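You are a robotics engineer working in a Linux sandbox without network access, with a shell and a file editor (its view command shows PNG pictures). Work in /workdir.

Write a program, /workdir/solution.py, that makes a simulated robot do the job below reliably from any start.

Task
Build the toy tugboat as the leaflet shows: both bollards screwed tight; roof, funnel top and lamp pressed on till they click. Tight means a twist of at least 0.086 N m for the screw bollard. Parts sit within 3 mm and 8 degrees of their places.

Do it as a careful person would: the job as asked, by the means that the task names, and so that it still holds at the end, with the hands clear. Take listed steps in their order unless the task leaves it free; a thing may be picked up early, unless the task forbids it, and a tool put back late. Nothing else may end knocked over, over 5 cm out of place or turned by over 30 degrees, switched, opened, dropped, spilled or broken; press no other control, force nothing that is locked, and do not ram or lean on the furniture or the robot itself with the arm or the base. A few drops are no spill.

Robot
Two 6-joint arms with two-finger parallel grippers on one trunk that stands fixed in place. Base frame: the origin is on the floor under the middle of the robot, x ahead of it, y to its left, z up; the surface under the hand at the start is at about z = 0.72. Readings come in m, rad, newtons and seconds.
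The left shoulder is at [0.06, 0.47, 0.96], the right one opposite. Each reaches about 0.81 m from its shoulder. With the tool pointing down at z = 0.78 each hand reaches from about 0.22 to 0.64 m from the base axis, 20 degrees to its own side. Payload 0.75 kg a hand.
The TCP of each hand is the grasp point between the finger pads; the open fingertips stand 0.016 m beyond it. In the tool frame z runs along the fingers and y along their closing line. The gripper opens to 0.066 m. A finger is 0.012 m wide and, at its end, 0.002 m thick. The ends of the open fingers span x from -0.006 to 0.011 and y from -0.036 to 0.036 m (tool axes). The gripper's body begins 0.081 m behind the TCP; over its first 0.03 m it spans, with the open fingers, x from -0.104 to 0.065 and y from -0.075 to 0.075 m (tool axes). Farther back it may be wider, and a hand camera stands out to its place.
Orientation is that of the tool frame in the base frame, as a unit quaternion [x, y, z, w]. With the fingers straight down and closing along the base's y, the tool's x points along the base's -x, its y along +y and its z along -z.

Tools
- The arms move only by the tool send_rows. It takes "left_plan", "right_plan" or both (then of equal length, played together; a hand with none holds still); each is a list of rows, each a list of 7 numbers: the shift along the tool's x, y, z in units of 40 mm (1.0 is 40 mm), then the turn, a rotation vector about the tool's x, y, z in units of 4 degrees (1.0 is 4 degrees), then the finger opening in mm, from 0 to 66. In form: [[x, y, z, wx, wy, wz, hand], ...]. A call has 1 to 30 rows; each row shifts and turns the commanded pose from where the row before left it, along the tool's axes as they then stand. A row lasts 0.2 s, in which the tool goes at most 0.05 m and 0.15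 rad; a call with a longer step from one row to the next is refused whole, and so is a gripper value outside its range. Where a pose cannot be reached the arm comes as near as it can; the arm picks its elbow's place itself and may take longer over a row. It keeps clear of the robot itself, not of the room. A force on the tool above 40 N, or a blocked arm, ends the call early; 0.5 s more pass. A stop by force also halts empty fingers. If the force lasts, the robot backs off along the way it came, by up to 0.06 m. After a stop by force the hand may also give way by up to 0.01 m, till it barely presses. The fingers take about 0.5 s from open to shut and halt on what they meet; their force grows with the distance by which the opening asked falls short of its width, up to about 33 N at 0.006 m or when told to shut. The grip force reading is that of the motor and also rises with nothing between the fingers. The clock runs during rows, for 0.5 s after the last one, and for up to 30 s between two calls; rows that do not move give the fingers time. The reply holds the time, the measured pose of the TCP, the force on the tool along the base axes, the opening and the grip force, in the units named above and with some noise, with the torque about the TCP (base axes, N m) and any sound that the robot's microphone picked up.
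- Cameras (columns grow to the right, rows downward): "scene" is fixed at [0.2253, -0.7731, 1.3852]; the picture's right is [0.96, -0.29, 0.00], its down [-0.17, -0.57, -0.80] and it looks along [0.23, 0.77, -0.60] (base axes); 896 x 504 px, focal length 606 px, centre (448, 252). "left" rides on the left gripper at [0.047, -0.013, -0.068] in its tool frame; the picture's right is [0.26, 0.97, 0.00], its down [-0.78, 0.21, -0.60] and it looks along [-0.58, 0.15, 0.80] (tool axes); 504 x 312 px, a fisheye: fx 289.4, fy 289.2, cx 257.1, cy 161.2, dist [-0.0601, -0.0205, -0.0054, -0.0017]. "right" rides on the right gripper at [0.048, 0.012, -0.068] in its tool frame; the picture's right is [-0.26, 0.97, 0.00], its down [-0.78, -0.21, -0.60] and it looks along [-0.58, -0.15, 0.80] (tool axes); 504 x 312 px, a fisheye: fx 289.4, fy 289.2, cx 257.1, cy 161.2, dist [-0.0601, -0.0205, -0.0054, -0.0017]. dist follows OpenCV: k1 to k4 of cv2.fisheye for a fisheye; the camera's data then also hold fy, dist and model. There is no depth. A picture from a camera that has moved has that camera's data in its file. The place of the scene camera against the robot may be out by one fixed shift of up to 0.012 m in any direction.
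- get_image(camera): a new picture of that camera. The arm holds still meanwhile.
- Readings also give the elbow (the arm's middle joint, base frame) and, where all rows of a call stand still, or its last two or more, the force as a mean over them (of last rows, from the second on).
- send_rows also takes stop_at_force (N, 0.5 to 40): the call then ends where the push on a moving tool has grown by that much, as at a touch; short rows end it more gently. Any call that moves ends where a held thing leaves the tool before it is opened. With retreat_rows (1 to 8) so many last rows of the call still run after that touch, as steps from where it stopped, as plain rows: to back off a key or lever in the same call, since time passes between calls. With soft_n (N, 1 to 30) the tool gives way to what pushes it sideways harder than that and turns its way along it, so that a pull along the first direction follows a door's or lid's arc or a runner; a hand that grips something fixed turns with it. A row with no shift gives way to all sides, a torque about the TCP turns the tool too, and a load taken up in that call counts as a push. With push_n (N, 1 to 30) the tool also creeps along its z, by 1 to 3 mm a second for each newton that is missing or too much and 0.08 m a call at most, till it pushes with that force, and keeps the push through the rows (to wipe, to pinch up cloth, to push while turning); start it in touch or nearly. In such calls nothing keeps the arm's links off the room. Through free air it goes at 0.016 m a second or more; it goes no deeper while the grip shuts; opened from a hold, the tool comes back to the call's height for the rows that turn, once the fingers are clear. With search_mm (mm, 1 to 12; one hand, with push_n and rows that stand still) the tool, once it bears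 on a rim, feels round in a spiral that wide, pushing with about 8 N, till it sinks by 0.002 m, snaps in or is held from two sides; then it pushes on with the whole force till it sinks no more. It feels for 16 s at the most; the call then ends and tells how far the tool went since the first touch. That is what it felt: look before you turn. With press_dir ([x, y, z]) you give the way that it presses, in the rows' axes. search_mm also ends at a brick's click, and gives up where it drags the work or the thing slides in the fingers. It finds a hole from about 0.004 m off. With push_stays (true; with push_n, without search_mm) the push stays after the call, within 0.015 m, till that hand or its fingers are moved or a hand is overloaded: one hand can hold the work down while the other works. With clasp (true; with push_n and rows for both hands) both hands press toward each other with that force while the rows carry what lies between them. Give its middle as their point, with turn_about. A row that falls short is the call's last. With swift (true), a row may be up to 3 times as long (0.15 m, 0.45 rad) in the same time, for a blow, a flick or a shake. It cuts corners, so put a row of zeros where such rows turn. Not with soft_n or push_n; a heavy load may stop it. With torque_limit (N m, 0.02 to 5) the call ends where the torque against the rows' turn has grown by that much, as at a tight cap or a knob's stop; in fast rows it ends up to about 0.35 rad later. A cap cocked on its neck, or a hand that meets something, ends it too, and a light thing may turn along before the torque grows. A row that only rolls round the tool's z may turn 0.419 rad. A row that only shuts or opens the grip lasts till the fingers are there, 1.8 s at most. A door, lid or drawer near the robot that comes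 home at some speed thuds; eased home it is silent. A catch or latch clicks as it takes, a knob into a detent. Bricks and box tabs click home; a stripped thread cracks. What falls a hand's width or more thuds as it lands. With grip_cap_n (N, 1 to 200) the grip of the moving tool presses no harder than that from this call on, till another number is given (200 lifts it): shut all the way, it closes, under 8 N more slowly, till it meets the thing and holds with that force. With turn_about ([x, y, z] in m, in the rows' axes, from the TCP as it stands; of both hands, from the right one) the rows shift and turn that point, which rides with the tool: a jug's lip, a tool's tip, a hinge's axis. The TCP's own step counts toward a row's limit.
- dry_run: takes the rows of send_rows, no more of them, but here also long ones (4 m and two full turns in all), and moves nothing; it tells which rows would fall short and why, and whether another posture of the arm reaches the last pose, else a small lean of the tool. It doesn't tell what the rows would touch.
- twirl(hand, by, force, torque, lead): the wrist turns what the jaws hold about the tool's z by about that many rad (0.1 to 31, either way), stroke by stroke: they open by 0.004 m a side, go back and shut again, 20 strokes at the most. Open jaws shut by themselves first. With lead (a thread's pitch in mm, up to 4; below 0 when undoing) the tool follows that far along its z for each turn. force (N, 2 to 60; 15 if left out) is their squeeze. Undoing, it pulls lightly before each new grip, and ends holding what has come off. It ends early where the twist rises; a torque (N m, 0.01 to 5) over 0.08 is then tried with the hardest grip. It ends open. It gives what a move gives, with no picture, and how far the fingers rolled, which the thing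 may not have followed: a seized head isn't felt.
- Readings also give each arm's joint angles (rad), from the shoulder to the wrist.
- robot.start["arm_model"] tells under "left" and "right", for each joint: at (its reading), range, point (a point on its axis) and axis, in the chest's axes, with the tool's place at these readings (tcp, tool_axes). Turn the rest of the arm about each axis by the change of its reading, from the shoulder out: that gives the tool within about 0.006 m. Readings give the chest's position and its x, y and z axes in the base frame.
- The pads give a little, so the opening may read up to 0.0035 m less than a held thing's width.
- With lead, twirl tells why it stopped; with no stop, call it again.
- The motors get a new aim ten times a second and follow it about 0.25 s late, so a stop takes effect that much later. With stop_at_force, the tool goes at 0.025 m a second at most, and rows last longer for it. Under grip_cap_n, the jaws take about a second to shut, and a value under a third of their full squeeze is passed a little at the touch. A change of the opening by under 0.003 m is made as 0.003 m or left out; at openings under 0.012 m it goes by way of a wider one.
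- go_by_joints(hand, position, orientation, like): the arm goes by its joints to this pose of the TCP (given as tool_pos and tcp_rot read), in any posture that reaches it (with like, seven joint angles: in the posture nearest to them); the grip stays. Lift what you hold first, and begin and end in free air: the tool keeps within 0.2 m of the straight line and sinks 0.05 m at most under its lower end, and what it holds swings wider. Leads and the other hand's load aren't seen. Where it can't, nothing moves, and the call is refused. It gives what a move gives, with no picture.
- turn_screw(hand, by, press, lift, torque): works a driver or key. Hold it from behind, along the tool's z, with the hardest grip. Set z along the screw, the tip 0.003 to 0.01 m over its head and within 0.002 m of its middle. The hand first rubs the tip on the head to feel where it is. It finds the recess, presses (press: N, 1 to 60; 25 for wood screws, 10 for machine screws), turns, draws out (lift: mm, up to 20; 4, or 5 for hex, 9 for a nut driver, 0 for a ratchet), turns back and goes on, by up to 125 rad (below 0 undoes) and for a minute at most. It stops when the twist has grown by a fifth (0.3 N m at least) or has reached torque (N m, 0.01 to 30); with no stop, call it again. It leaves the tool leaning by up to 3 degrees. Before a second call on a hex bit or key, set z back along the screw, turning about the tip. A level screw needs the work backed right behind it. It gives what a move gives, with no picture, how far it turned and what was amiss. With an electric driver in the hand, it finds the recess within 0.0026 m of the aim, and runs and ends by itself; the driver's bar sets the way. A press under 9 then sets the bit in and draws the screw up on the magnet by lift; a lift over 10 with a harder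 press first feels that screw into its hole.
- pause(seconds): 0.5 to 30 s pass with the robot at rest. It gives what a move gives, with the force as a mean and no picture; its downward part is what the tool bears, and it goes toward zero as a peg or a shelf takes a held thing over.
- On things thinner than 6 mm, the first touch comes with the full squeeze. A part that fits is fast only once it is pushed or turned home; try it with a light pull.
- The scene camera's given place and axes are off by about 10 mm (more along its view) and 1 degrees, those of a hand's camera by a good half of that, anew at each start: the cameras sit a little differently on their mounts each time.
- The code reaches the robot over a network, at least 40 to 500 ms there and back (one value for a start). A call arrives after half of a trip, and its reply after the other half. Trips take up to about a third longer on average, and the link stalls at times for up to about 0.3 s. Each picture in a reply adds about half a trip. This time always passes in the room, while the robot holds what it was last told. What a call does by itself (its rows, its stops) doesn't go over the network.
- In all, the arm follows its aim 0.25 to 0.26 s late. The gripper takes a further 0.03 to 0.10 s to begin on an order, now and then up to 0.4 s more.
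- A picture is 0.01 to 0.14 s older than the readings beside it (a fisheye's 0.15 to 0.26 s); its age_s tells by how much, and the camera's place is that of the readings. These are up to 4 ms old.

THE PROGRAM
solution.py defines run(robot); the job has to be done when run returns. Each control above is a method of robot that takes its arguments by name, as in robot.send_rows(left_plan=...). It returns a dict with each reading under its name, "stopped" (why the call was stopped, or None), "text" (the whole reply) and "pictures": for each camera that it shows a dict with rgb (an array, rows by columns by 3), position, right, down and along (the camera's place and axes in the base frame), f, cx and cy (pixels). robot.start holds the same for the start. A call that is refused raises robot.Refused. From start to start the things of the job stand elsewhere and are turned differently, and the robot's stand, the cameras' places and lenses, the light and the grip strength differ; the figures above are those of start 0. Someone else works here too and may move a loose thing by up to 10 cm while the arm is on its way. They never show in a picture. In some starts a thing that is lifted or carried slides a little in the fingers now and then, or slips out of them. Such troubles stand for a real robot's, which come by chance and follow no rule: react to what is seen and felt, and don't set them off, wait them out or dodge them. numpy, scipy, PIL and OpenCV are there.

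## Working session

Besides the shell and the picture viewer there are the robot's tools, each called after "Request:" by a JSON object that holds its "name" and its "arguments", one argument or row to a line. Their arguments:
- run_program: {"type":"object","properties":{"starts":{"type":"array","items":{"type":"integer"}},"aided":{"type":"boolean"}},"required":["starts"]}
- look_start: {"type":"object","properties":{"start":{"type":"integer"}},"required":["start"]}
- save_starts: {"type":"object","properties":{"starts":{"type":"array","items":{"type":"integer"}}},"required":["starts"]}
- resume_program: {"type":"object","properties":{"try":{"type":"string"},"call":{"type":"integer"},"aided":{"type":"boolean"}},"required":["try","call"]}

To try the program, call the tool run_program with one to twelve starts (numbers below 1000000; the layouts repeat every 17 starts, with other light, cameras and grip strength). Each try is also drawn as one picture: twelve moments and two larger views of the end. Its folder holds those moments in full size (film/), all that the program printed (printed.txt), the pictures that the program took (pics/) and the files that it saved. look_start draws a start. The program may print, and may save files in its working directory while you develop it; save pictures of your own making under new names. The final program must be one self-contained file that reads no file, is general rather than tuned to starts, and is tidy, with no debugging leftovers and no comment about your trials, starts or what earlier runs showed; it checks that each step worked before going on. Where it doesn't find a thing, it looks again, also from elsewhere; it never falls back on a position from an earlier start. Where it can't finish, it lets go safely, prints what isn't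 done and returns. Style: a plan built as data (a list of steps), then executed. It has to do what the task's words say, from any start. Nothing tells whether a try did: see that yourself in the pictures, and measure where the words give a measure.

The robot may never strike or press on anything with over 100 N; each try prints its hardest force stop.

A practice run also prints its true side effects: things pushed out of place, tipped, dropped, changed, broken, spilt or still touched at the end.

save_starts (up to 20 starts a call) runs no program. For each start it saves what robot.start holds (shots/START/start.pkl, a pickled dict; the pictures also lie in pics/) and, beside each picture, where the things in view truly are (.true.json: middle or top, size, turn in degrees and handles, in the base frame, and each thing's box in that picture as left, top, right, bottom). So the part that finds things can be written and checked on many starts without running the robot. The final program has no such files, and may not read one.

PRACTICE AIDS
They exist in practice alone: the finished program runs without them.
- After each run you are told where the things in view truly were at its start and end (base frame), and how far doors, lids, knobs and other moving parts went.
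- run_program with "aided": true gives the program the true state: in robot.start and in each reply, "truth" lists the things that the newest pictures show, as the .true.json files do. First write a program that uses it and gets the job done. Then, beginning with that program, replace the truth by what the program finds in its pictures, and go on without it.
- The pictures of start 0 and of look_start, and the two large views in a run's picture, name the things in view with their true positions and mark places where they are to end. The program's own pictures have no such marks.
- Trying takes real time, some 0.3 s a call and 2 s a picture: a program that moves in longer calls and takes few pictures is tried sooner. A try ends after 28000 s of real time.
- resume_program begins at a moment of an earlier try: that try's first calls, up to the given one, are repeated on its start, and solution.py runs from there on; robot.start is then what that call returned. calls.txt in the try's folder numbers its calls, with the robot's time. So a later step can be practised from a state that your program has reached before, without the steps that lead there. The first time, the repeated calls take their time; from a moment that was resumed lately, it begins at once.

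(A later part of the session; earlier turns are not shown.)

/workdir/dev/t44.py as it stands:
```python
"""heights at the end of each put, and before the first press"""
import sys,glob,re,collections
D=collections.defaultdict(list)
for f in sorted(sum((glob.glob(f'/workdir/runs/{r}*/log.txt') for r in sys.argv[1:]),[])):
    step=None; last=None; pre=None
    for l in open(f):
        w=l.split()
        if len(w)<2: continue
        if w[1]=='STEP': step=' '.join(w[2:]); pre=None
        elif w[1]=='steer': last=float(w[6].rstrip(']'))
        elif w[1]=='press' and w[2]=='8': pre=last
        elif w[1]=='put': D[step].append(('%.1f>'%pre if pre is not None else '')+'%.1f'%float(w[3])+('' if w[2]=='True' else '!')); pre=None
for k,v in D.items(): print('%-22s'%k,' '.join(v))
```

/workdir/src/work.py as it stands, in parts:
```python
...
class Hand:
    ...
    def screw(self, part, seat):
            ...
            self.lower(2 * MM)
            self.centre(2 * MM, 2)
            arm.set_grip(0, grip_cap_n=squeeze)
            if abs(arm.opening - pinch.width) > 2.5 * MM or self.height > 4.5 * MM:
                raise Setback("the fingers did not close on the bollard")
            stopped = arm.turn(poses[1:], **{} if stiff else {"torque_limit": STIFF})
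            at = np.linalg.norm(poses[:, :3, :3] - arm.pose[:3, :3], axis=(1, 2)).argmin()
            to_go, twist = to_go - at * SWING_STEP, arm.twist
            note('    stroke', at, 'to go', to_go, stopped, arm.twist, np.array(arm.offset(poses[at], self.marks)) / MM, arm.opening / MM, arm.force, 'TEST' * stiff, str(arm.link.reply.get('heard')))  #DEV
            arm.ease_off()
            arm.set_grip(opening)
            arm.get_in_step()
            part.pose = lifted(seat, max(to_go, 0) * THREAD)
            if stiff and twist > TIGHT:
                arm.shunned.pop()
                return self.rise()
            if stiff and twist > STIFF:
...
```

```bash
cd /workdir; sed -i "s/'TEST' \* stiff/'TEST' * bool(stiff)/" src/work.py; for s in 11 10; do echo == $s; grep -v "in hand\|  look\|found\|saved" runs/031_start$s/log.txt | head -130 | cut -c1-220; done
```

```text
== 11
  78 time survey 124 real 173 cpu 24
  78 time clearing the way 124 real 195 cpu 31
  78 STEP aft ballast weight
  78 ballast weight left tilt 0.00 toll 7.88 relay
  83     steer 10.00 0.00 [1.7 -1.2 6.1] 2.09 owed 1.39 F [-0.4 0.6 0.7]
  84     steer 3.70 0.00 [-0.5 -1.0 2.6] 1.10 owed 0.16 F [0.4 0.1 0.3]
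  85     steer 1.50 0.00 [1.3 0.2 0.7] 1.29 owed 0.00 F [0.7 -0.4 1.2]
  86   gripped 27.20 27.70 0.96 0.84
  88   low route 8 [55.1 52.7 52.7 52.7]
  91     slid? 0.07 1.50
  94     steer 5.00 0.00 [-1.8 1.7 4.3] 2.46 owed 0.00 F [0.1 1.8 -0.1]
  95     steer 5.00 0.00 [-0.6 -0.0 -0.3] 0.63 owed 0.33 F [0.0 -0.1 5.5]
  96     steer 2.33 0.00 [-0.7 -0.1 -0.4] 0.69 owed 2.65 F [-0.1 4.2 5.2]
  98   opened 44.20 44.20 [-0.4 -0.4 0.2]
 100 ballast weight right tilt 5.00 toll 0.45 
 107     steer 9.09 0.00 [-1.1 -1.8 -1.1] 2.16 owed 0.00 F [-1.3 -2.0 1.0]
 108     steer 0.00 0.00 [-0.3 -2.1 -1.7] 2.12 owed 0.00 F [-1.1 -1.5 0.9]
 109   gripped 27.20 27.70 1.84 -1.67
 111   low route 15 [55.0 72.7 72.7 73.3 88.6 88.4 71.6 71.6]
 116     slid? -0.01 0.32
 117     steer 0.00 0.00 [-4.7 -2.1 4.9] 5.23 owed 0.00 F [-1.5 -1.5 1.5]
 118     steer 0.00 0.00 [-0.4 -0.1 5.7] 0.41 owed 0.00 F [0.6 -0.1 0.0]
 119     steer 5.00 0.00 [-0.1 0.9 0.7] 0.97 owed 0.00 F [-0.5 0.0 -0.6]
 120     steer 3.70 0.00 [0.9 0.9 -0.1] 1.32 owed 2.89 F [-0.9 0.5 2.5]
 121     steer 1.50 0.00 [1.2 1.1 -0.1] 1.68 owed 4.35 F [-1.5 -2.4 2.5]
 121   put True -0.15 1.19
 123   opened 44.20 44.20 [0.6 0.5 0.1]
 125   sits? [94.9 100.1 61.7] 2.79 7.33 7.88 None/boat/[-1.2 1.1 -0.5] o0125
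 129   sits? [87.9 114.8 71.0] 1.92 4.33 11.00 None/boat/[-1.2 1.4 -0.5] o0129
 129 !! setback aft ballast weight the ballast weight does not sit in its place
 130 STEP aft ballast weight
 133   sits? [90.4 115.1 127.3] 2.94 5.44 11.32 None/boat/[-1.2 1.5 -0.5] o0133
 136   sits? [97.1 104.2 110.4] 1.88 4.95 13.56 None/boat/[-1.3 1.3 -0.4] o0136
 136 !! setback aft ballast weight there is no way to grip the ballast weight
 137 STEP aft ballast weight
 140   sits? [59.5 69.8 103.0] 1.23 4.15 14.16 None/boat/[-1.3 1.3 -0.4] o0140
 143   sits? [93.0 95.4 110.7] 1.47 4.68 14.18 None/boat/[-1.3 1.4 -0.5] o0143
 143 !! setback aft ballast weight there is no way to grip the ballast weight
 143 !!!! FAILED aft ballast weight aft ballast weight keeps going wrong
 144 time aft ballast weight 251 real 315 cpu 39
 144 STEP fore ballast weight
 144 ballast weight left tilt 20.00 toll 11.15 relay
 151     steer 10.00 0.00 [1.1 -0.8 4.5] 1.37 owed 0.87 F [-0.5 0.5 0.8]
 152     steer 2.63 0.00 [0.2 -1.1 2.0] 1.20 owed 0.13 F [1.7 -1.0 -0.9]
 153     steer 1.50 0.00 [-1.9 1.2 -1.2] 2.31 owed 0.00 F [-4.2 2.8 1.9]
 154     steer 0.00 0.00 [1.2 -0.4 -0.4] 1.28 owed 0.00 F [2.2 -1.0 0.4]
 155   gripped 27.20 27.70 1.15 -1.26
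 157   low route 15 [52.5 54.9 88.2 75.5 73.4 73.4 55.2 51.1]
 163     steer 5.00 0.00 [-1.3 2.4 3.2] 2.77 owed 0.00 F [0.2 0.3 0.7]
 164     steer 5.00 0.00 [-0.5 -0.2 0.8] 0.58 owed 2.62 F [-1.3 3.4 5.9]
 165     steer 1.50 0.00 [0.2 -1.4 0.6] 1.38 owed 3.86 F [-0.5 1.2 8.0]
 167   opened 44.20 44.20 [-0.8 0.3 0.5]
 169 ballast weight right tilt 0.00 toll 0.42 
 176     steer 10.00 0.00 [-2.0 -3.6 -0.4] 4.20 owed 0.00 F [-1.9 -6.3 1.4]
 177     steer 0.00 0.00 [-0.2 1.2 -1.9] 1.20 owed 0.00 F [0.9 2.7 0.4]
 178   gripped 27.20 27.70 0.35 -2.08
 180   low route 15 [54.8 72.1 72.1 83.5 87.9 91.1 74.1 71.0]
 185     slid? -0.01 0.58
 186     steer 0.00 0.00 [-0.8 -0.7 8.6] 1.03 owed 0.00 F [1.2 0.4 -0.4]
 187     steer 1.50 0.00 [-1.0 0.5 6.6] 1.18 owed 0.00 F [-0.4 -0.5 -1.0]
 188     steer 0.00 0.00 [0.9 0.3 6.9] 1.01 owed 0.00 F [1.8 1.4 -1.8]
 189     steer 5.00 0.00 [-0.1 0.8 4.5] 0.81 owed 2.64 F [-0.1 0.2 -0.8]
 190     steer 2.36 0.00 [0.1 1.3 3.9] 1.30 owed 4.35 F [0.7 -0.6 8.0]
 191     steer 1.00 3.00 [-0.6 1.4 3.6] 1.60 owed 5.08 F [0.6 -1.0 9.2]
 192     steer 1.00 4.00 [-0.2 -0.1 -0.3] 0.31 owed 0.00 F [-0.1 -0.1 3.5]
 193     steer 2.70 0.00 [0.3 0.8 -0.4] 0.91 owed 2.56 F [1.1 -0.2 6.7]
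 194     steer 1.50 0.00 [0.2 0.3 -0.6] 0.39 owed 3.94 F [0.2 1.2 7.4]
 194   put True -0.56 0.28
 196   opened 44.20 44.20 [-0.3 0.5 0.1]
 198   sits? [117.5 121.1 122.5] 1.10 -0.14 0.61 None/boat/[-1.2 1.0 -1.0] o0198
 198 time fore ballast weight 353 real 446 cpu 43
 198 STEP deck
 198 deck right tilt -0.00 toll 0.27 
 202 !! setback deck the deck is not where it was
 203 STEP deck
 215   seek [354.9 -122.6 743.0] [deck] o0215 o0215 o0215
 215 deck right tilt 0.00 toll 0.27 
 220     steer 10.00 0.00 [-2.1 -1.8 1.1] 2.78 owed 0.00 F [-0.6 -1.6 1.2]
 221     steer 0.00 0.00 [-0.8 -1.3 0.2] 1.54 owed 0.00 F [-0.7 -0.9 1.5]
 222   gripped 46.10 46.20 1.61 0.50
 224   low route 8 [85.0 105.3 109.9 111.0]
 227     slid? -0.00 0.06
 230     steer 0.00 0.00 [-4.3 -1.3 22.5] 4.58 owed 0.00 F [-4.8 -3.6 0.1]
 231     steer 0.00 0.00 [0.2 0.6 21.2] 0.94 owed 0.00 F [-2.3 -1.6 -1.3]
 232     steer 5.00 0.00 [-0.4 0.9 18.9] 1.02 owed 2.69 F [-1.8 -1.8 -0.6]
 233     steer 2.31 0.00 [0.4 0.9 15.0] 1.18 owed 0.00 F [1.6 0.5 -0.6]
 234     steer 5.00 0.00 [-1.4 -0.2 11.4] 1.64 owed 1.41 F [-3.2 -2.5 -0.8]
 235     steer 3.59 0.00 [1.5 0.5 8.1] 1.60 owed 0.26 F [-0.6 0.3 0.8]
 236     steer 4.74 0.00 [0.1 -0.0 3.2] 0.16 owed 0.00 F [1.6 0.1 0.1]
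 237     steer 5.00 0.00 [0.5 0.2 1.5] 0.74 owed 3.34 F [1.5 1.3 3.5]
 238     steer 1.16 3.00 [0.6 0.2 1.5] 1.27 owed 4.45 F [-0.9 -1.4 7.8]
 238   put True 1.48 1.27
 240   opened 63.10 63.10 [-0.1 0.2 -0.0]
 242   sits? [138.0 138.9 137.7] 0.23 1.11 0.55 None/boat/[-1.4 -0.1 -1.2] o0242
 242 time deck 430 real 539 cpu 49
 242 STEP aft bollard
 242 bollard left tilt 25.00 toll 1.11 
 249     steer 10.00 0.00 [-0.0 -1.2 5.7] 1.17 owed 0.00 F [-1.6 1.7 0.6]
 250     steer 4.73 0.00 [1.6 -0.6 2.2] 1.71 owed 1.19 F [-0.2 0.2 0.5]
 251     steer 1.50 0.00 [-0.9 -0.0 -1.1] 0.97 owed 0.00 F [-0.7 -0.1 0.6]
 252   gripped 24.50 25.10 0.62 -1.15
 254   low route 15 [53.1 53.1 73.1 73.2 95.3 95.4 107.1 115.0]
 260     steer 0.00 0.00 [-1.7 1.6 15.7] 2.32 owed 0.00 F [-2.0 0.5 -0.2]
 261     steer 0.00 0.00 [0.1 0.7 18.0] 0.67 owed 0.00 F [-2.8 2.4 1.0]
 262     steer 1.50 0.00 [0.8 1.0 15.9] 1.27 owed 0.00 F [-1.3 1.3 0.1]
 263     steer 0.00 0.00 [0.2 -0.3 16.2] 0.40 owed 0.00 F [1.7 -0.5 0.3]
 264     steer 5.00 0.00 [-0.2 0.0 11.9] 0.22 owed 0.74 F [-3.7 4.2 0.5]
 265     steer 4.26 0.00 [0.9 -0.5 8.5] 1.06 owed 0.90 F [1.4 0.1 1.3]
 266     steer 3.44 0.00 [0.4 -0.3 7.3] 0.52 owed 3.14 F [-2.2 2.0 1.9]
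 266   put True 7.34 0.37
 268   opened 41.50 41.50 [-0.1 0.1 -0.0]
 270   sits? [69.6 111.7 111.8] 0.65 6.84 0.42 None/boat/[-1.2 0.6 -1.2] o0270
 275   screw right 17 30.00 [0.5 0.2 7.4 -0.3 -0.2 29.9] to go 37.24
 277     steer 0.00 0.00 [-1.8 -1.5 12.9] 2.36 owed 0.00 F [1.2 0.3 0.4]
 278     steer 0.00 0.00 [-2.6 -0.3 13.5] 2.59 owed 0.00 F [-3.1 -2.0 0.5]
 279     steer 0.00 0.00 [1.3 0.6 12.8] 1.41 owed 0.00 F [3.2 2.5 -0.8]
 280     steer 3.60 0.00 [-0.8 0.2 5.1] 0.82 owed 3.10 F [-5.1 -4.2 -0.1]
 281     steer 1.50 0.00 [-2.6 -2.2 -10.1] 3.38 owed 0.00 F [5.6 4.4 -1.2]
 282     steer 0.00 0.00 [-1.5 0.4 -4.0] 1.53 owed 0.00 F [-2.3 -2.3 -0.4]
 284     stroke 16 to go 35.16 False -0.04 [0.6 0.9] 24.70 [-3.0 -4.9 0.2]  None
 290 !!!! FAILED aft bollard Traceback (most recent call last):
  File "/workdir/dev/harness.py", line 54, in persist
    try: real(name,action,*a)
         ~~~~^^^^^^^^^^^^^^^^
  File "/workdir/src/job.py", line 28, in persist
    return action(*arguments)
  File "/workdir/src/job.py", line 121, in carry_out
    hand.screw(part, self.seat(step))
    ~~~~~~~~~~^^^^^^^^^^^^^^^^^^^^^^^
  File "/workdir/src/work.py", line 403, in screw
== 10
  78 time survey 132 real 177 cpu 24
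  78 time clearing the way 132 real 199 cpu 31
  78 STEP aft ballast weight
  78 ballast weight left tilt -20.00 toll 1.17 
  83     steer 10.00 0.00 [-0.7 0.7 2.1] 1.07 owed 0.00 F [-3.3 0.8 0.8]
  84     steer 1.50 0.00 [-0.7 0.1 0.2] 0.74 owed 0.00 F [-1.8 0.9 0.5]
  85   gripped 27.30 27.70 0.80 0.17
  87   low route 26 [51.6 51.6 66.9 82.3 92.3 92.3 92.3 92.3 95.8 112.0 109.5 87.3 71.7]
  93     steer 0.00 0.00 [-1.2 1.4 7.9] 1.92 owed 0.00 F [-2.9 1.9 -0.7]
  94     steer 0.00 0.00 [1.1 0.3 8.0] 1.14 owed 0.00 F [1.9 -1.6 -1.4]
  95     steer 0.00 0.00 [-1.3 1.0 7.5] 1.70 owed 0.00 F [-3.9 3.8 -0.9]
  96     steer 5.00 0.00 [0.1 0.4 2.4] 0.39 owed 0.00 F [-3.2 2.6 -0.5]
  97     steer 5.00 0.00 [2.0 -0.8 -1.0] 2.21 owed 1.61 F [2.1 -1.9 4.9]
  98     steer 1.50 0.00 [0.5 0.3 -0.9] 0.61 owed 3.11 F [-5.6 3.6 1.6]
  98   put True -0.87 0.43
 100   opened 44.10 44.30 [0.5 0.1 -0.0]
 102   sits? [147.6 147.6 147.4] 1.10 -0.51 0.71 None/boat/[-0.0 1.0 -0.4] o0102
 102 time aft ballast weight 197 real 261 cpu 33
 102 STEP fore ballast weight
 102 ballast weight left tilt 45.00 toll 8.32 
 108     steer 10.00 0.00 [0.2 0.4 3.1] 0.45 owed 0.00 F [-1.4 1.0 0.6]
 109     steer 2.15 0.00 [1.0 -0.3 3.1] 1.09 owed 2.08 F [-1.9 0.7 1.1]
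 110     steer 1.50 0.00 [0.5 -0.3 0.3] 0.54 owed 0.00 F [0.6 -1.1 1.5]
 111   gripped 27.30 27.70 0.69 -0.06
 113   low route 16 [54.2 91.2 91.2 91.5 110.7 86.9 86.8 74.4]
 119     steer 6.87 0.00 [-1.7 0.3 5.2] 1.71 owed 0.00 F [-3.7 3.7 3.2]
 120     steer 0.00 0.00 [-0.1 0.2 4.6] 0.26 owed 0.00 F [-3.7 3.3 -0.2]
 121     steer 5.00 0.00 [0.4 -1.3 0.9] 1.45 owed 1.24 F [0.7 -1.5 -0.1]
 122     steer 2.61 0.00 [-0.2 -1.1 0.5] 1.08 owed 3.52 F [-4.6 3.3 2.7]
 122   put True 0.52 0.76
 124   opened 44.10 44.30 [1.3 -0.5 -1.0]
 126   sits? [125.0 43.0 125.3] 0.88 -0.50 1.19 None/boat/[-0.5 1.5 -0.0] o0126
 126 time fore ballast weight 246 real 317 cpu 35
 126 STEP deck
 126 deck right tilt 20.00 toll 0.81 
 133     steer 10.00 0.00 [-0.1 0.2 3.6] 0.24 owed 0.00 F [-1.4 -1.9 0.1]
 134     steer 2.57 0.00 [0.7 0.6 2.1] 0.98 owed 1.11 F [-1.3 -2.6 0.5]
 135     steer 1.50 0.00 [-0.2 1.7 1.4] 1.76 owed 1.92 F [-0.3 -1.9 1.1]
 136     steer 0.00 0.00 [-0.6 -0.7 -0.4] 0.96 owed 0.00 F [-1.8 -1.8 0.9]
 137   gripped 46.00 46.20 0.76 -0.49
 139   low route 10 [55.2 89.8 104.0 110.2 110.3]
 142     slid? 0.00 0.02
 144     slid? 0.00 0.06
 145     steer 0.00 0.00 [-3.1 -1.2 21.6] 3.50 owed 0.00 F [-3.7 -3.5 -1.5]
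 146     steer 0.00 0.00 [-1.0 0.3 17.9] 1.59 owed 0.00 F [3.0 3.1 -0.4]
 147     steer 0.00 0.00 [-1.4 0.8 17.8] 1.78 owed 0.00 F [2.6 1.5 -2.1]
 148     steer 0.00 0.00 [-0.1 0.6 21.0] 0.94 owed 0.00 F [-3.7 -3.5 -0.1]
 149     steer 5.00 0.00 [0.2 1.9 20.0] 2.03 owed 3.94 F [2.2 0.3 7.0]
 150     steer 1.00 3.00 [-2.5 -0.4 14.3] 2.57 owed 0.00 F [-5.2 -4.0 -0.9]
 151     steer 5.00 0.00 [-2.0 -0.4 8.3] 2.11 owed 0.00 F [-3.7 -3.4 -1.5]
 152     steer 5.00 0.00 [0.3 1.1 4.8] 1.17 owed 1.43 F [-3.9 -2.6 0.0]
 153     steer 3.57 0.00 [0.2 0.9 3.6] 0.94 owed 3.87 F [-1.0 0.0 0.8]
 154     steer 1.00 4.00 [0.2 0.7 1.8] 0.80 owed 0.00 F [-0.2 1.0 -0.9]
 155     steer 4.77 0.00 [0.2 1.1 0.9] 1.21 owed 3.91 F [-4.0 -2.8 2.7]
 155   put True 0.91 0.90
 157   opened 63.20 63.00 [0.7 0.2 -1.6]
 159   sits? [136.7 136.8 135.9] 0.74 0.20 0.08 None/boat/[-0.2 2.6 0.0] o0159
 159 time deck 314 real 412 cpu 39
 159 STEP aft bollard
 159 bollard left tilt 5.00 toll 0.59 
 166     steer 10.00 0.00 [0.3 0.9 5.7] 1.05 owed 0.00 F [-0.7 0.5 0.2]
 167     steer 4.72 0.00 [-3.8 0.9 -0.4] 3.90 owed 0.00 F [-0.4 0.0 0.2]
 168     steer 0.00 0.00 [0.3 -0.1 -0.5] 0.34 owed 0.00 F [-0.6 -0.1 0.4]
 169   gripped 24.20 25.10 1.27 -0.94
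 171   low route 14 [54.3 54.3 54.3 56.4 80.0 105.4 111.7]
 177     steer 5.20 0.00 [-2.5 1.7 14.2] 3.01 owed 0.00 F [-3.5 3.7 1.8]
 178     steer 0.00 0.00 [-0.6 -0.8 14.1] 1.01 owed 0.00 F [1.7 -1.2 1.8]
 179     steer 5.00 0.00 [0.2 0.0 9.1] 0.18 owed 0.00 F [-0.9 0.4 0.1]
 180     steer 4.87 0.00 [0.0 -0.1 7.3] 0.14 owed 3.14 F [-1.5 2.0 6.6]
 180   put True 7.34 0.10
 182   opened 41.30 41.20 [0.5 -0.4 -0.1]
 184   sits? [116.1 113.1 113.6] 0.22 6.47 0.73 None/boat/[0.6 2.4 0.3] o0184
 187   screw left 23 15.00 [-0.3 -0.4 7.2 0.3 -0.5 -0.0] to go 36.40
 189     steer 10.00 0.00 [-2.5 0.9 -2.8] 2.61 owed 0.00 F [3.3 -2.7 0.0]
 190     steer 0.00 0.00 [-2.0 0.2 -2.8] 2.02 owed 0.00 F [0.2 0.7 -0.6]
 191     steer 0.00 0.00 [-0.6 0.6 -5.6] 0.82 owed 0.00 F [4.1 -3.8 0.0]
 193     stroke 22 to go 33.54 False -0.00 [1.0 1.6] 24.20 [-5.0 3.7 0.0]  None
 198 !! setback aft bollard the fingers did not close on the bollard
 201 STEP aft bollard
 205   sits? [10.5 10.0 7.9] 0.64 0.62 0.28 None/boat/[-0.7 1.9 0.7] o0205
 208   sits? [7.3 12.1 9.3] 1.01 6.67 1.11 None/boat/[-0.4 1.5 0.7] o0208
 217   seek [507.5 77.7 743.0] [bollard] o0217 o0217 o0217
 217 bollard left tilt 5.00 toll 0.58 
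 222     steer 10.00 0.00 [-0.4 0.1 6.4] 0.49 owed 0.00 F [0.6 -0.4 -0.5]
 223     steer 5.44 0.00 [-0.6 0.5 1.1] 0.77 owed 0.06 F [-0.3 -0.2 2.5]
 224   gripped 24.20 25.10 1.04 0.84
 226   low route 17 [55.2 55.2 55.2 73.4 89.0 96.4 110.6 110.6 116.2]
 232     steer 0.00 0.00 [-2.3 1.6 19.1] 2.77 owed 0.00 F [0.1 0.4 0.4]
 233     steer 0.00 0.00 [-0.7 0.6 18.4] 0.88 owed 0.00 F [1.7 -0.9 0.3]
 234     steer 1.50 0.00 [-0.5 0.7 16.3] 0.89 owed 0.00 F [-0.4 0.4 0.6]
 235     steer 5.00 0.00 [-0.4 0.2 13.5] 0.45 owed 2.22 F [-1.1 1.7 0.3]
 236     steer 2.78 0.00 [0.3 -0.5 8.8] 0.62 owed 0.00 F [1.4 -1.5 0.3]
 237     steer 4.58 0.00 [-0.5 0.0 7.3] 0.45 owed 3.13 F [-0.6 2.7 2.2]
 237   put True 7.33 0.32
 239   opened 41.30 41.20 [0.7 -0.4 0.2]
 241   sits? [118.3 118.5 119.1] 0.40 7.28 0.47 None/boat/[-0.3 1.5 1.1] o0241
 244   screw left 20 10.00 [0.1 0.4 7.1 0.2 -0.6 165.0] to go 35.81
 246     steer 10.00 0.00 [-1.1 1.2 4.0] 1.61 owed 0.00 F [-1.2 0.5 0.9]
 247     steer 2.03 0.00 [-0.6 1.7 -1.5] 1.82 owed 0.00 F [-0.7 0.5 0.5]
 249     stroke 19 to go 33.34 False 0.06 [2.6 -1.7] 24.20 [-4.3 4.1 0.3]  None
 255 !!!! FAILED aft bollard Traceback (most recent call last):
  File "/workdir/dev/harness.py", line 54, in persist
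    try: real(name,action,*a)
         ~~~~^^^^^^^^^^^^^^^^
  File "/workdir/src/job.py", line 28, in persist
    return action(*arguments)
  File "/workdir/src/job.py", line 121, in carry_out
    hand.screw(part, self.seat(step))
    ~~~~~~~~~~^^^^^^^^^^^^^^^^^^^^^^^
  File "/workdir/src/work.py", line 403, in screw
    note('    stroke', at, 'to go', to_go, stopped, arm.twist, np.array(arm.offset(poses[at], self.marks)) / MM, arm.opening / MM, arm.force, 'TEST' * stiff, str(arm.link.reply.get('heard')))  #DEV
                                                                                                                                              ~~~~~~~^~~~~~~
TypeError: can't multiply sequence by non-int of type 'numpy.bool'

 258 time aft bollard 514 real 677 cpu 50
 258 STEP fore bollard
 258 bollard right tilt 34.97 toll 1.78 
 265     steer 10.00 0.00 [-0.7 -1.9 -2.1] 2.05 owed 0.00 F [-0.7 -2.7 1.0]
 266     steer 0.00 0.00 [0.6 -0.6 -1.5] 0.85 owed 0.00 F [0.0 0.2 0.3]
 267   gripped 24.20 25.10 0.43 -1.95
 269   low route 15 [101.2 105.0 107.1 107.2 107.2 107.2 107.2 112.6]
 271 !! setback fore bollard the right arm was stopped: stopped in row 11 (right hand): the arm was blocked; the commanded pose is now the measured one
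 272   low route 7 [150.4 107.4 63.5 48.5]
 275     slid? 0.10 2.27
 277     slid? 0.35 14.96
 278     steer 5.00 0.00 [-5.4 22.4 56.8] 23.03 owed 4.53 F [0.4 7.1 19.2]
 278 !! setback fore bollard something is in the way of the bollard
 280     steer 8.00 0.00 [0.7 1.6 299.8] 1.73 owed 7.76 F [-2.2 -2.3 6.4]
 282   opened 41.00 41.20 [-0.3 -0.1 -0.2]
 283 STEP fore bollard
```

```bash
cd /workdir; grep -v "steer\|in hand\|  look\|opened\|found\|saved\|stroke" runs/031_start8/log.txt | cut -c1-200; python3 dev/t44.py 031_start8 | tail -30
```

```text
  78   doubtful life ring 0.88 [272.5 281.3 733.7] 0.00
  78   doubtful life ring 0.88 [272.5 281.3 733.7] 0.00
  87   seek [272.5 281.3 733.7] [life ring] o0087 o0087 o0087
  87 time survey 131 real 189 cpu 28
  87 time clearing the way 131 real 203 cpu 35
  87 STEP aft ballast weight
  87 ballast weight left tilt -30.00 toll 1.97 
  94   gripped 27.30 27.70 0.47 0.78
  96   low route 16 [52.6 52.6 66.6 85.3 90.2 109.5 88.7 70.5]
 107   put True -0.92 1.17
 111   sits? [144.4 144.4 145.4] 0.84 -0.11 0.66 None/boat/[-0.1 1.0 -0.3] o0111
 111 time aft ballast weight 173 real 251 cpu 36
 111 STEP fore ballast weight
 111 ballast weight left tilt -0.00 toll 8.44 relay
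 119   gripped 27.30 27.70 1.89 0.30
 121   low route 16 [52.6 70.5 89.0 89.1 66.7 66.7 50.9 50.9]
 133 ballast weight right tilt 20.00 toll 0.87 
 143   gripped 27.30 27.70 1.01 0.69
 145   low route 15 [53.9 53.9 80.4 91.4 91.2 89.5 74.5 74.5]
 155   put True -0.57 1.30
 159   sits? [118.3 118.5 119.5] 1.05 -0.24 0.78 None/boat/[-0.9 1.4 -0.0] o0159
 159 time fore ballast weight 249 real 352 cpu 40
 159 STEP deck
 159 deck right tilt 10.00 toll 0.37 
 167   gripped 46.00 46.20 0.45 1.40
 169   low route 10 [58.5 91.4 107.2 111.6 113.9]
 185   put True 0.54 0.78
 189   sits? [139.1 138.1 139.5] 1.29 -0.08 0.33 None/boat/[-0.6 1.6 -0.3] o0189
 189 time deck 293 real 410 cpu 43
 189 STEP aft bollard
 189 bollard left tilt 15.00 toll 0.70 
 198   gripped 24.60 25.10 1.48 0.37
 200   low route 14 [54.1 54.4 89.1 96.5 99.1 110.2 113.5]
 209   put True 7.42 0.17
 213   sits? [119.1 119.0 117.7] 0.86 6.48 1.01 None/boat/[-0.2 2.3 -0.2] o0213
 216   screw left 18 25.00 [0.2 0.4 6.6 0.7 -0.5 -0.0] to go 33.36
 228 !!!! FAILED aft bollard Traceback (most recent call last):
  File "/workdir/dev/harness.py", line 54, in persist
    try: real(name,action,*a)
         ~~~~^^^^^^^^^^^^^^^^
  File "/workdir/src/job.py", line 28, in persist
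    return action(*arguments)
  File "/workdir/src/job.py", line 121, in carry_out
    hand.screw(part, self.seat(step))
    ~~~~~~~~~~^^^^^^^^^^^^^^^^^^^^^^^
  File "/workdir/src/work.py", line 403, in screw
                                                                                                                                              ~~~~~~~^~~~~~~
TypeError: can't multiply sequence by non-int of type 'numpy.bool'

 231 time aft bollard 364 real 508 cpu 46
 231 STEP fore bollard
 231 bollard right tilt 24.99 toll 0.90 
 240   gripped 24.20 25.10 3.72 -3.35
 242 !! setback fore bollard the right arm was stopped: stopped in row 6 (right hand): the held thing left the tool; the commanded pose is now the measured one
 244 STEP fore bollard
 256   seek [496.7 32.5 743.0] [bollard] o0256 o0256 o0256
 256   doubtful bollard 0.80 [563.4 11.1 740.6] 90.00
 256   doubtful bollard 0.75 [562.8 -3.8 740.6] 90.00
 256   doubtful bollard 0.63 [503.9 33.0 787.6] 0.00
 256   doubtful bollard 0.58 [489.7 66.9 740.6] 90.00
 256   doubtful bollard 0.54 [509.3 67.5 740.6] 90.00
 265   seek [563.4 11.1 740.6] [bollard] o0265 o0265 o0265
 265   doubtful bollard 0.60 [560.7 -12.0 740.6] 90.00
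 265   doubtful bollard 0.59 [561.8 13.8 740.6] 90.00
 265   doubtful bollard 0.59 [503.7 35.6 787.6] 0.00
 277   seek [562.8 -3.8 740.6] [bollard] o0277 o0277 o0277
 277   doubtful bollard 0.59 [563.7 -1.8 740.6] 90.00
 288   seek [503.9 33.0 787.6] [bollard] o0288 o0288 o0288
 288   doubtful bollard 0.64 [503.0 33.5 787.6] 0.00
 288   doubtful bollard 0.54 [492.7 70.2 740.6] 90.00
 288 bollard right tilt 40.00 toll 5.45 
 298   gripped 24.60 25.10 1.06 1.47
 300   low route 22 [84.6 84.6 84.6 84.6 84.6 84.6 92.5 98.7 109.0 110.2 114.5]
 313   put True 6.94 0.63
 317   sits? [52.0 117.1 117.1] 0.95 6.78 0.08 None/boat/[-0.6 0.2 0.5] o0317
 320   screw right 25 0.00 [0.7 -0.3 7.2 -0.1 -0.0 0.0] to go 35.98
 331 !!!! FAILED fore bollard Traceback (most recent call last):
  File "/workdir/dev/harness.py", line 54, in persist
    try: real(name,action,*a)
         ~~~~^^^^^^^^^^^^^^^^
  File "/workdir/src/job.py", line 28, in persist
    return action(*arguments)
  File "/workdir/src/job.py", line 121, in carry_out
    hand.screw(part, self.seat(step))
    ~~~~~~~~~~^^^^^^^^^^^^^^^^^^^^^^^
  File "/workdir/src/work.py", line 403, in screw
                                                                                                                                              ~~~~~~~^~~~~~~
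TypeError: can't multiply sequence by non-int of type 'numpy.bool'

 334 time fore bollard 572 real 749 cpu 61
 334 STEP port barrel
 334 barrel right tilt 45.00 toll 5.32 
 344   gripped 18.30 19.40 0.68 0.57
 346   low route 25 [59.2 59.2 59.1 59.1 59.1 61.4 101.2 102.3 114.3 113.5 112.5 110.5 110.5]
 351     slid? 0.01 0.12
 358   put True 1.04 1.32
 362   sits? [100.3 58.3 99.3] 1.58 0.96 1.47 None/boat/[-1.1 1.0 0.5] o0362
 362 time port barrel 619 real 826 cpu 64
 362 STEP starboard barrel
 362 barrel left tilt 50.00 toll 4.96 
 373   gripped 18.30 19.40 0.61 0.75
 375   low route 16 [58.0 92.0 100.5 111.7 109.8 109.6 109.6 109.6]
 385   put True 1.09 0.84
 389   sits? [106.9 60.1 106.9] 1.55 0.99 0.75 None/boat/[-0.7 0.4 1.2] o0389
 389 time starboard barrel 664 real 883 cpu 67
 389 STEP port life ring
 389 life ring right tilt 25.00 toll 0.98 
 402   gripped 30.80 32.00 0.96 1.12
 404   low route 14 [50.2 50.2 50.2 86.3 95.4 105.5 106.0]
 415   put True -0.87 0.98
 419   sits? [90.6 90.7 94.8] 1.99 -1.42 1.08 None/boat/[-0.8 1.9 0.8] o0419
 423   sits? [81.4 79.5 81.8] 1.12 -0.23 0.67 None/boat/[-0.9 1.8 0.9] o0423
 423 time port life ring 717 real 952 cpu 70
 423 STEP starboard life ring
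 423 life ring left tilt -15.00 toll 0.88 
 432   gripped 30.80 32.00 0.68 1.44
 434   low route 28 [50.4 50.4 50.4 50.4 50.4 50.4 50.4 50.4 67.5 92.3 92.5 101.2 101.4 103.9]
 445   put True -0.06 0.39
 449   sits? [82.6 55.4 82.6] 0.79 -1.69 0.21 None/boat/[0.1 0.7 1.0] o0449
 449 time starboard life ring 758 real 1019 cpu 72
 449 STEP cabin
 449 cabin right tilt 5.00 toll 0.48 
 460   gripped 55.00 55.70 1.01 -0.16
 462   low route 13 [80.1 91.7 132.7 134.8 134.4 131.2 128.7]
 475   put True 0.28 0.97
 479   sits? [125.6 126.4 126.0] 0.38 0.36 0.36 None/boat/[-1.1 1.7 0.9] o0479
 479 time cabin 807 real 1100 cpu 75
 479 STEP lower red funnel ring
 479 red funnel ring right tilt 15.00 toll 0.66 
 487   gripped 28.50 29.60 1.48 -1.28
 489   low route 12 [48696.4 86855.9 118100.4 7639.9 9949.6 10230.5]
 513   put True 0.06 0.16
 517   sits? [110.4 113.3 109.1] 0.75 -0.72 1.85 None/boat/[-1.4 1.9 0.7] o0517
 517 time lower red funnel ring 866 real 1222 cpu 77
 517 STEP white funnel ring
 517 white funnel ring right tilt 15.00 toll 0.87 
 525   gripped 28.90 29.60 1.01 0.50
 527   low route 28 [50.4 53.2 64.1 78.4 78.7 82.4 118.2 119.7 120.7 135.5 135.6 162.7 178.9 182.2]
 530     slid? 0.03 0.27
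 532     slid? 0.02 0.37
 544   put True -0.44 0.19
 548   sits? [114.5 114.4 115.7] 0.22 -0.14 1.82 None/boat/[-1.9 2.0 0.8] o0548
 548 time white funnel ring 916 real 1299 cpu 79
 548 STEP upper red funnel ring
 548 red funnel ring right tilt 15.00 toll 0.80 
 555   gripped 28.90 29.60 0.66 0.29
 557   low route 18 [50.2 51.7 93.3 120.9 136.2 136.2 166.1 179.9 182.1]
 571   put True -1.12 0.93
 575   sits? [115.8 114.8 114.9] 0.25 -0.27 0.86 None/boat/[-1.4 1.8 0.7] o0575
 575 time upper red funnel ring 957 real 1366 cpu 82
 575 STEP funnel top
 575 funnel top right tilt -15.00 toll 0.93 
 583   gripped 31.20 31.50 0.57 -0.16
 585   low route 24 [50.6 58.8 60.2 60.7 78.3 79.1 118.4 120.7 135.6 148.8 178.1 180.4]
 599   press 8 0.78 0.41 [-0.6 -0.6 9.9] {}
 600   press 13 0.46 0.26 [2.7 1.8 15.5] {}
 601   press 18 0.39 0.58 [-1.4 -1.8 16.5] {}
 602   press 24 -0.72 0.33 [3.8 3.1 20.0] {'heard': 'snap'}
 602   put True -0.72 0.33
 606   sits? [124.5 125.0 124.3] 0.60 0.54 0.50 None/boat/[-1.6 1.6 0.7] o0606
 606 time funnel top 1008 real 1487 cpu 84
 606 STEP wheelhouse
 606 wheelhouse right tilt 5.00 toll 0.35 
 616   gripped 46.80 47.80 1.03 0.86
 618   low route 11 [69945.5 112411.3 131302.1 8198.6 8478.8 8715.4]
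 621     slid? -0.12 2.05
 623     slid? -0.00 0.05
 630   put True 0.44 0.40
 634   sits? [111.0 109.9 111.1] 0.81 -0.45 2.27 None/boat/[-2.6 1.4 0.7] o0634
 634 time wheelhouse 1052 real 1549 cpu 88
 634 STEP roof
 634 roof right tilt 5.00 toll 1.11 
 641   gripped 51.10 51.50 1.65 1.06
 643   low route 16 [52.7 56.9 56.9 81.9 118.2 138.9 164.1 168.3]
 655   press 8 0.99 1.05 [-3.4 -3.2 7.7] {}
 656   press 13 0.89 0.89 [-3.4 -1.5 12.7] {}
 657   press 18 0.67 1.32 [0.7 0.4 17.1] {}
 658   press 24 -0.41 0.99 [0.9 1.4 20.6] {'heard': 'snap'}
 658   put True -0.41 0.99
 662   sits? [126.5 126.8 127.1] 0.43 0.03 0.64 None/boat/[-2.6 1.7 0.8] o0662
 662 time roof 1093 real 1629 cpu 92
 662 STEP mast
 662 mast right tilt -10.00 toll 0.47 
 673   gripped 12.50 14.00 1.08 1.24
 675   low route 22 [62.4 62.4 62.4 78.7 88.7 109.8 148.0 181.6 193.1 193.2 196.0]
 678     slid? -0.03 1.64
 680     slid? -0.02 0.47
 688   put True -0.86 0.53
 692   sits? [73.4 77.5 74.5] 1.31 5.12 0.42 None/boat/[-2.2 2.0 0.7] o0692
 696   sits? [88.9 85.4 90.7] 0.66 0.14 0.52 None/boat/[-2.3 2.2 0.8] o0696
 696 time mast 1147 real 1712 cpu 95
 696 STEP pennant
 696 pennant right tilt 5.00 toll 3.73 
 703   gripped 13.30 14.00 1.53 -0.16
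 705 !! setback pennant the right arm is too short
 706   low route 20 [51.0 47.6 47.6 47.6 47.6 47.6 47.6 47.6 47.6 47.6]
 718 STEP pennant
 718 pennant right tilt -10.00 toll 1.33 
 725   gripped 13.30 14.00 0.46 1.25
 727   low route 37 [52.1 52.1 52.1 53.8 75.1 75.1 86.8 109.2 130.8 143.4 162.9 181.4 198.8 215.0 230.1 237.9 237.9 240.1 243.3]
 731     slid? 0.10 0.56
 733     slid? 0.06 0.64
 747   put False 30.58 1.63
 751   sits? [103.5 105.9 103.6 33.2] 1.54 0.93 7.17 None/boat/[-1.8 1.1 0.9] o0751
 755   sits? [114.6 113.5 95.7 20.1] 2.10 0.31 6.90 None/boat/[-1.6 1.6 0.8] o0755
 763   gripped 13.30 14.00 1.02 0.97
 763   turn back -7.09 1 12.11
 768   sits? [117.9 117.5 118.7 120.1] 0.65 0.68 0.80 None/boat/[-2.2 2.0 0.8] o0768
 768 time pennant 1269 real 1888 cpu 103
 768 STEP lamp
 768 lamp right tilt -0.00 toll 9.95 relay
 775   gripped 13.70 14.40 1.36 -0.25
 777   low route 13 [44.3 44.3 44.3 44.3 44.3 44.3 44.3]
 780     slid? 0.15 0.86
 782     slid? 0.13 1.29
 790 lamp right tilt -35.00 toll 2.92 
 798   gripped 13.70 14.40 0.59 1.46
 800   low route 24 [46.6 62.2 79.0 90.4 108.4 110.7 134.9 166.2 194.0 216.6 229.2 239.0]
 803     slid? 0.03 1.43
 805     slid? 0.05 1.24
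 809   put False 8.42 1.47
 812     slid? 0.08 1.17
 825   press 8 1.04 1.60 [1.1 0.7 8.8] {}
 826   press 13 0.75 1.94 [3.7 1.6 12.9] {}
 827   press 18 0.43 1.88 [1.5 0.4 15.6] {}
 828   press 24 -0.75 0.55 [1.6 1.2 18.6] {'heard': 'snap'}
 828   put True -0.75 0.55
 832   sits? [122.2 56.1 115.3] 0.38 -0.23 0.75 None/boat/[-1.9 2.1 1.0] o0832
 832 time lamp 1368 real 2076 cpu 109
 832 STEP paddle wheel
 832 paddle wheel left tilt 5.00 toll 0.33 
 842   gripped 44.10 45.20 0.94 1.11
 844   low route 8 [79.9 79.9 115.0 115.1]
 859   put True -0.48 0.61
 863   sits? [121.5 120.6 120.8] 0.90 0.51 0.09 None/boat/[-1.2 1.8 0.8] o0863
 863 time paddle wheel 1415 real 2145 cpu 111
 881 inspect o0881 o0881 o0881 o0881
 881    aft ballast weight 0.00 0 [0.0 0.0 0.0]
 881    fore ballast weight 0.00 0 [0.0 0.0 0.0]
 881    deck 1.20 1157 [1.0 0.5 0.1]
 881    port barrel 1.01 179 [1.3 0.3 1.2]
 881    starboard barrel 1.10 339 [0.5 0.2 0.7]
 881    port life ring 0.90 199 [0.3 -0.0 0.4]
 881    starboard life ring 0.79 230 [0.6 0.3 0.3]
 881    cabin 1.19 1324 [0.9 0.4 0.9]
 881    lower red funnel ring 1.25 182 [0.8 0.4 0.9]
 881    white funnel ring 1.14 142 [0.3 0.1 0.4]
 881    upper red funnel ring 1.37 139 [0.6 0.1 1.4]
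 881    funnel top 1.28 579 [0.2 0.1 1.1]
 881    wheelhouse 1.17 628 [0.4 0.4 1.1]
 881    roof 1.26 773 [0.3 0.2 0.4]
 881    mast 1.17 61 [0.7 0.3 0.5]
 881    pennant 1.21 333 [1.0 0.0 3.5]
 881    lamp 1.24 222 [0.5 0.1 0.9]
 881    paddle wheel 1.19 846 [0.9 0.9 0.6]
 881 time inspection 1444 real 2172 cpu 116
 886 time winding up 1456 real 2181 cpu 116
aft ballast weight     -0.9
fore ballast weight    -0.6
deck                   0.5
aft bollard            7.4
fore bollard           6.9
port barrel            1.0
starboard barrel       1.1
port life ring         -0.9
starboard life ring    -0.1
cabin                  0.3
lower red funnel ring  0.1
white funnel ring      -0.4
upper red funnel ring  -1.1
funnel top             1.6>-0.7
wheelhouse             0.4
roof                   1.5>-0.4
mast                   -0.9
pennant                30.6!
lamp                   8.4! 2.0>-0.8
paddle wheel           -0.5
```

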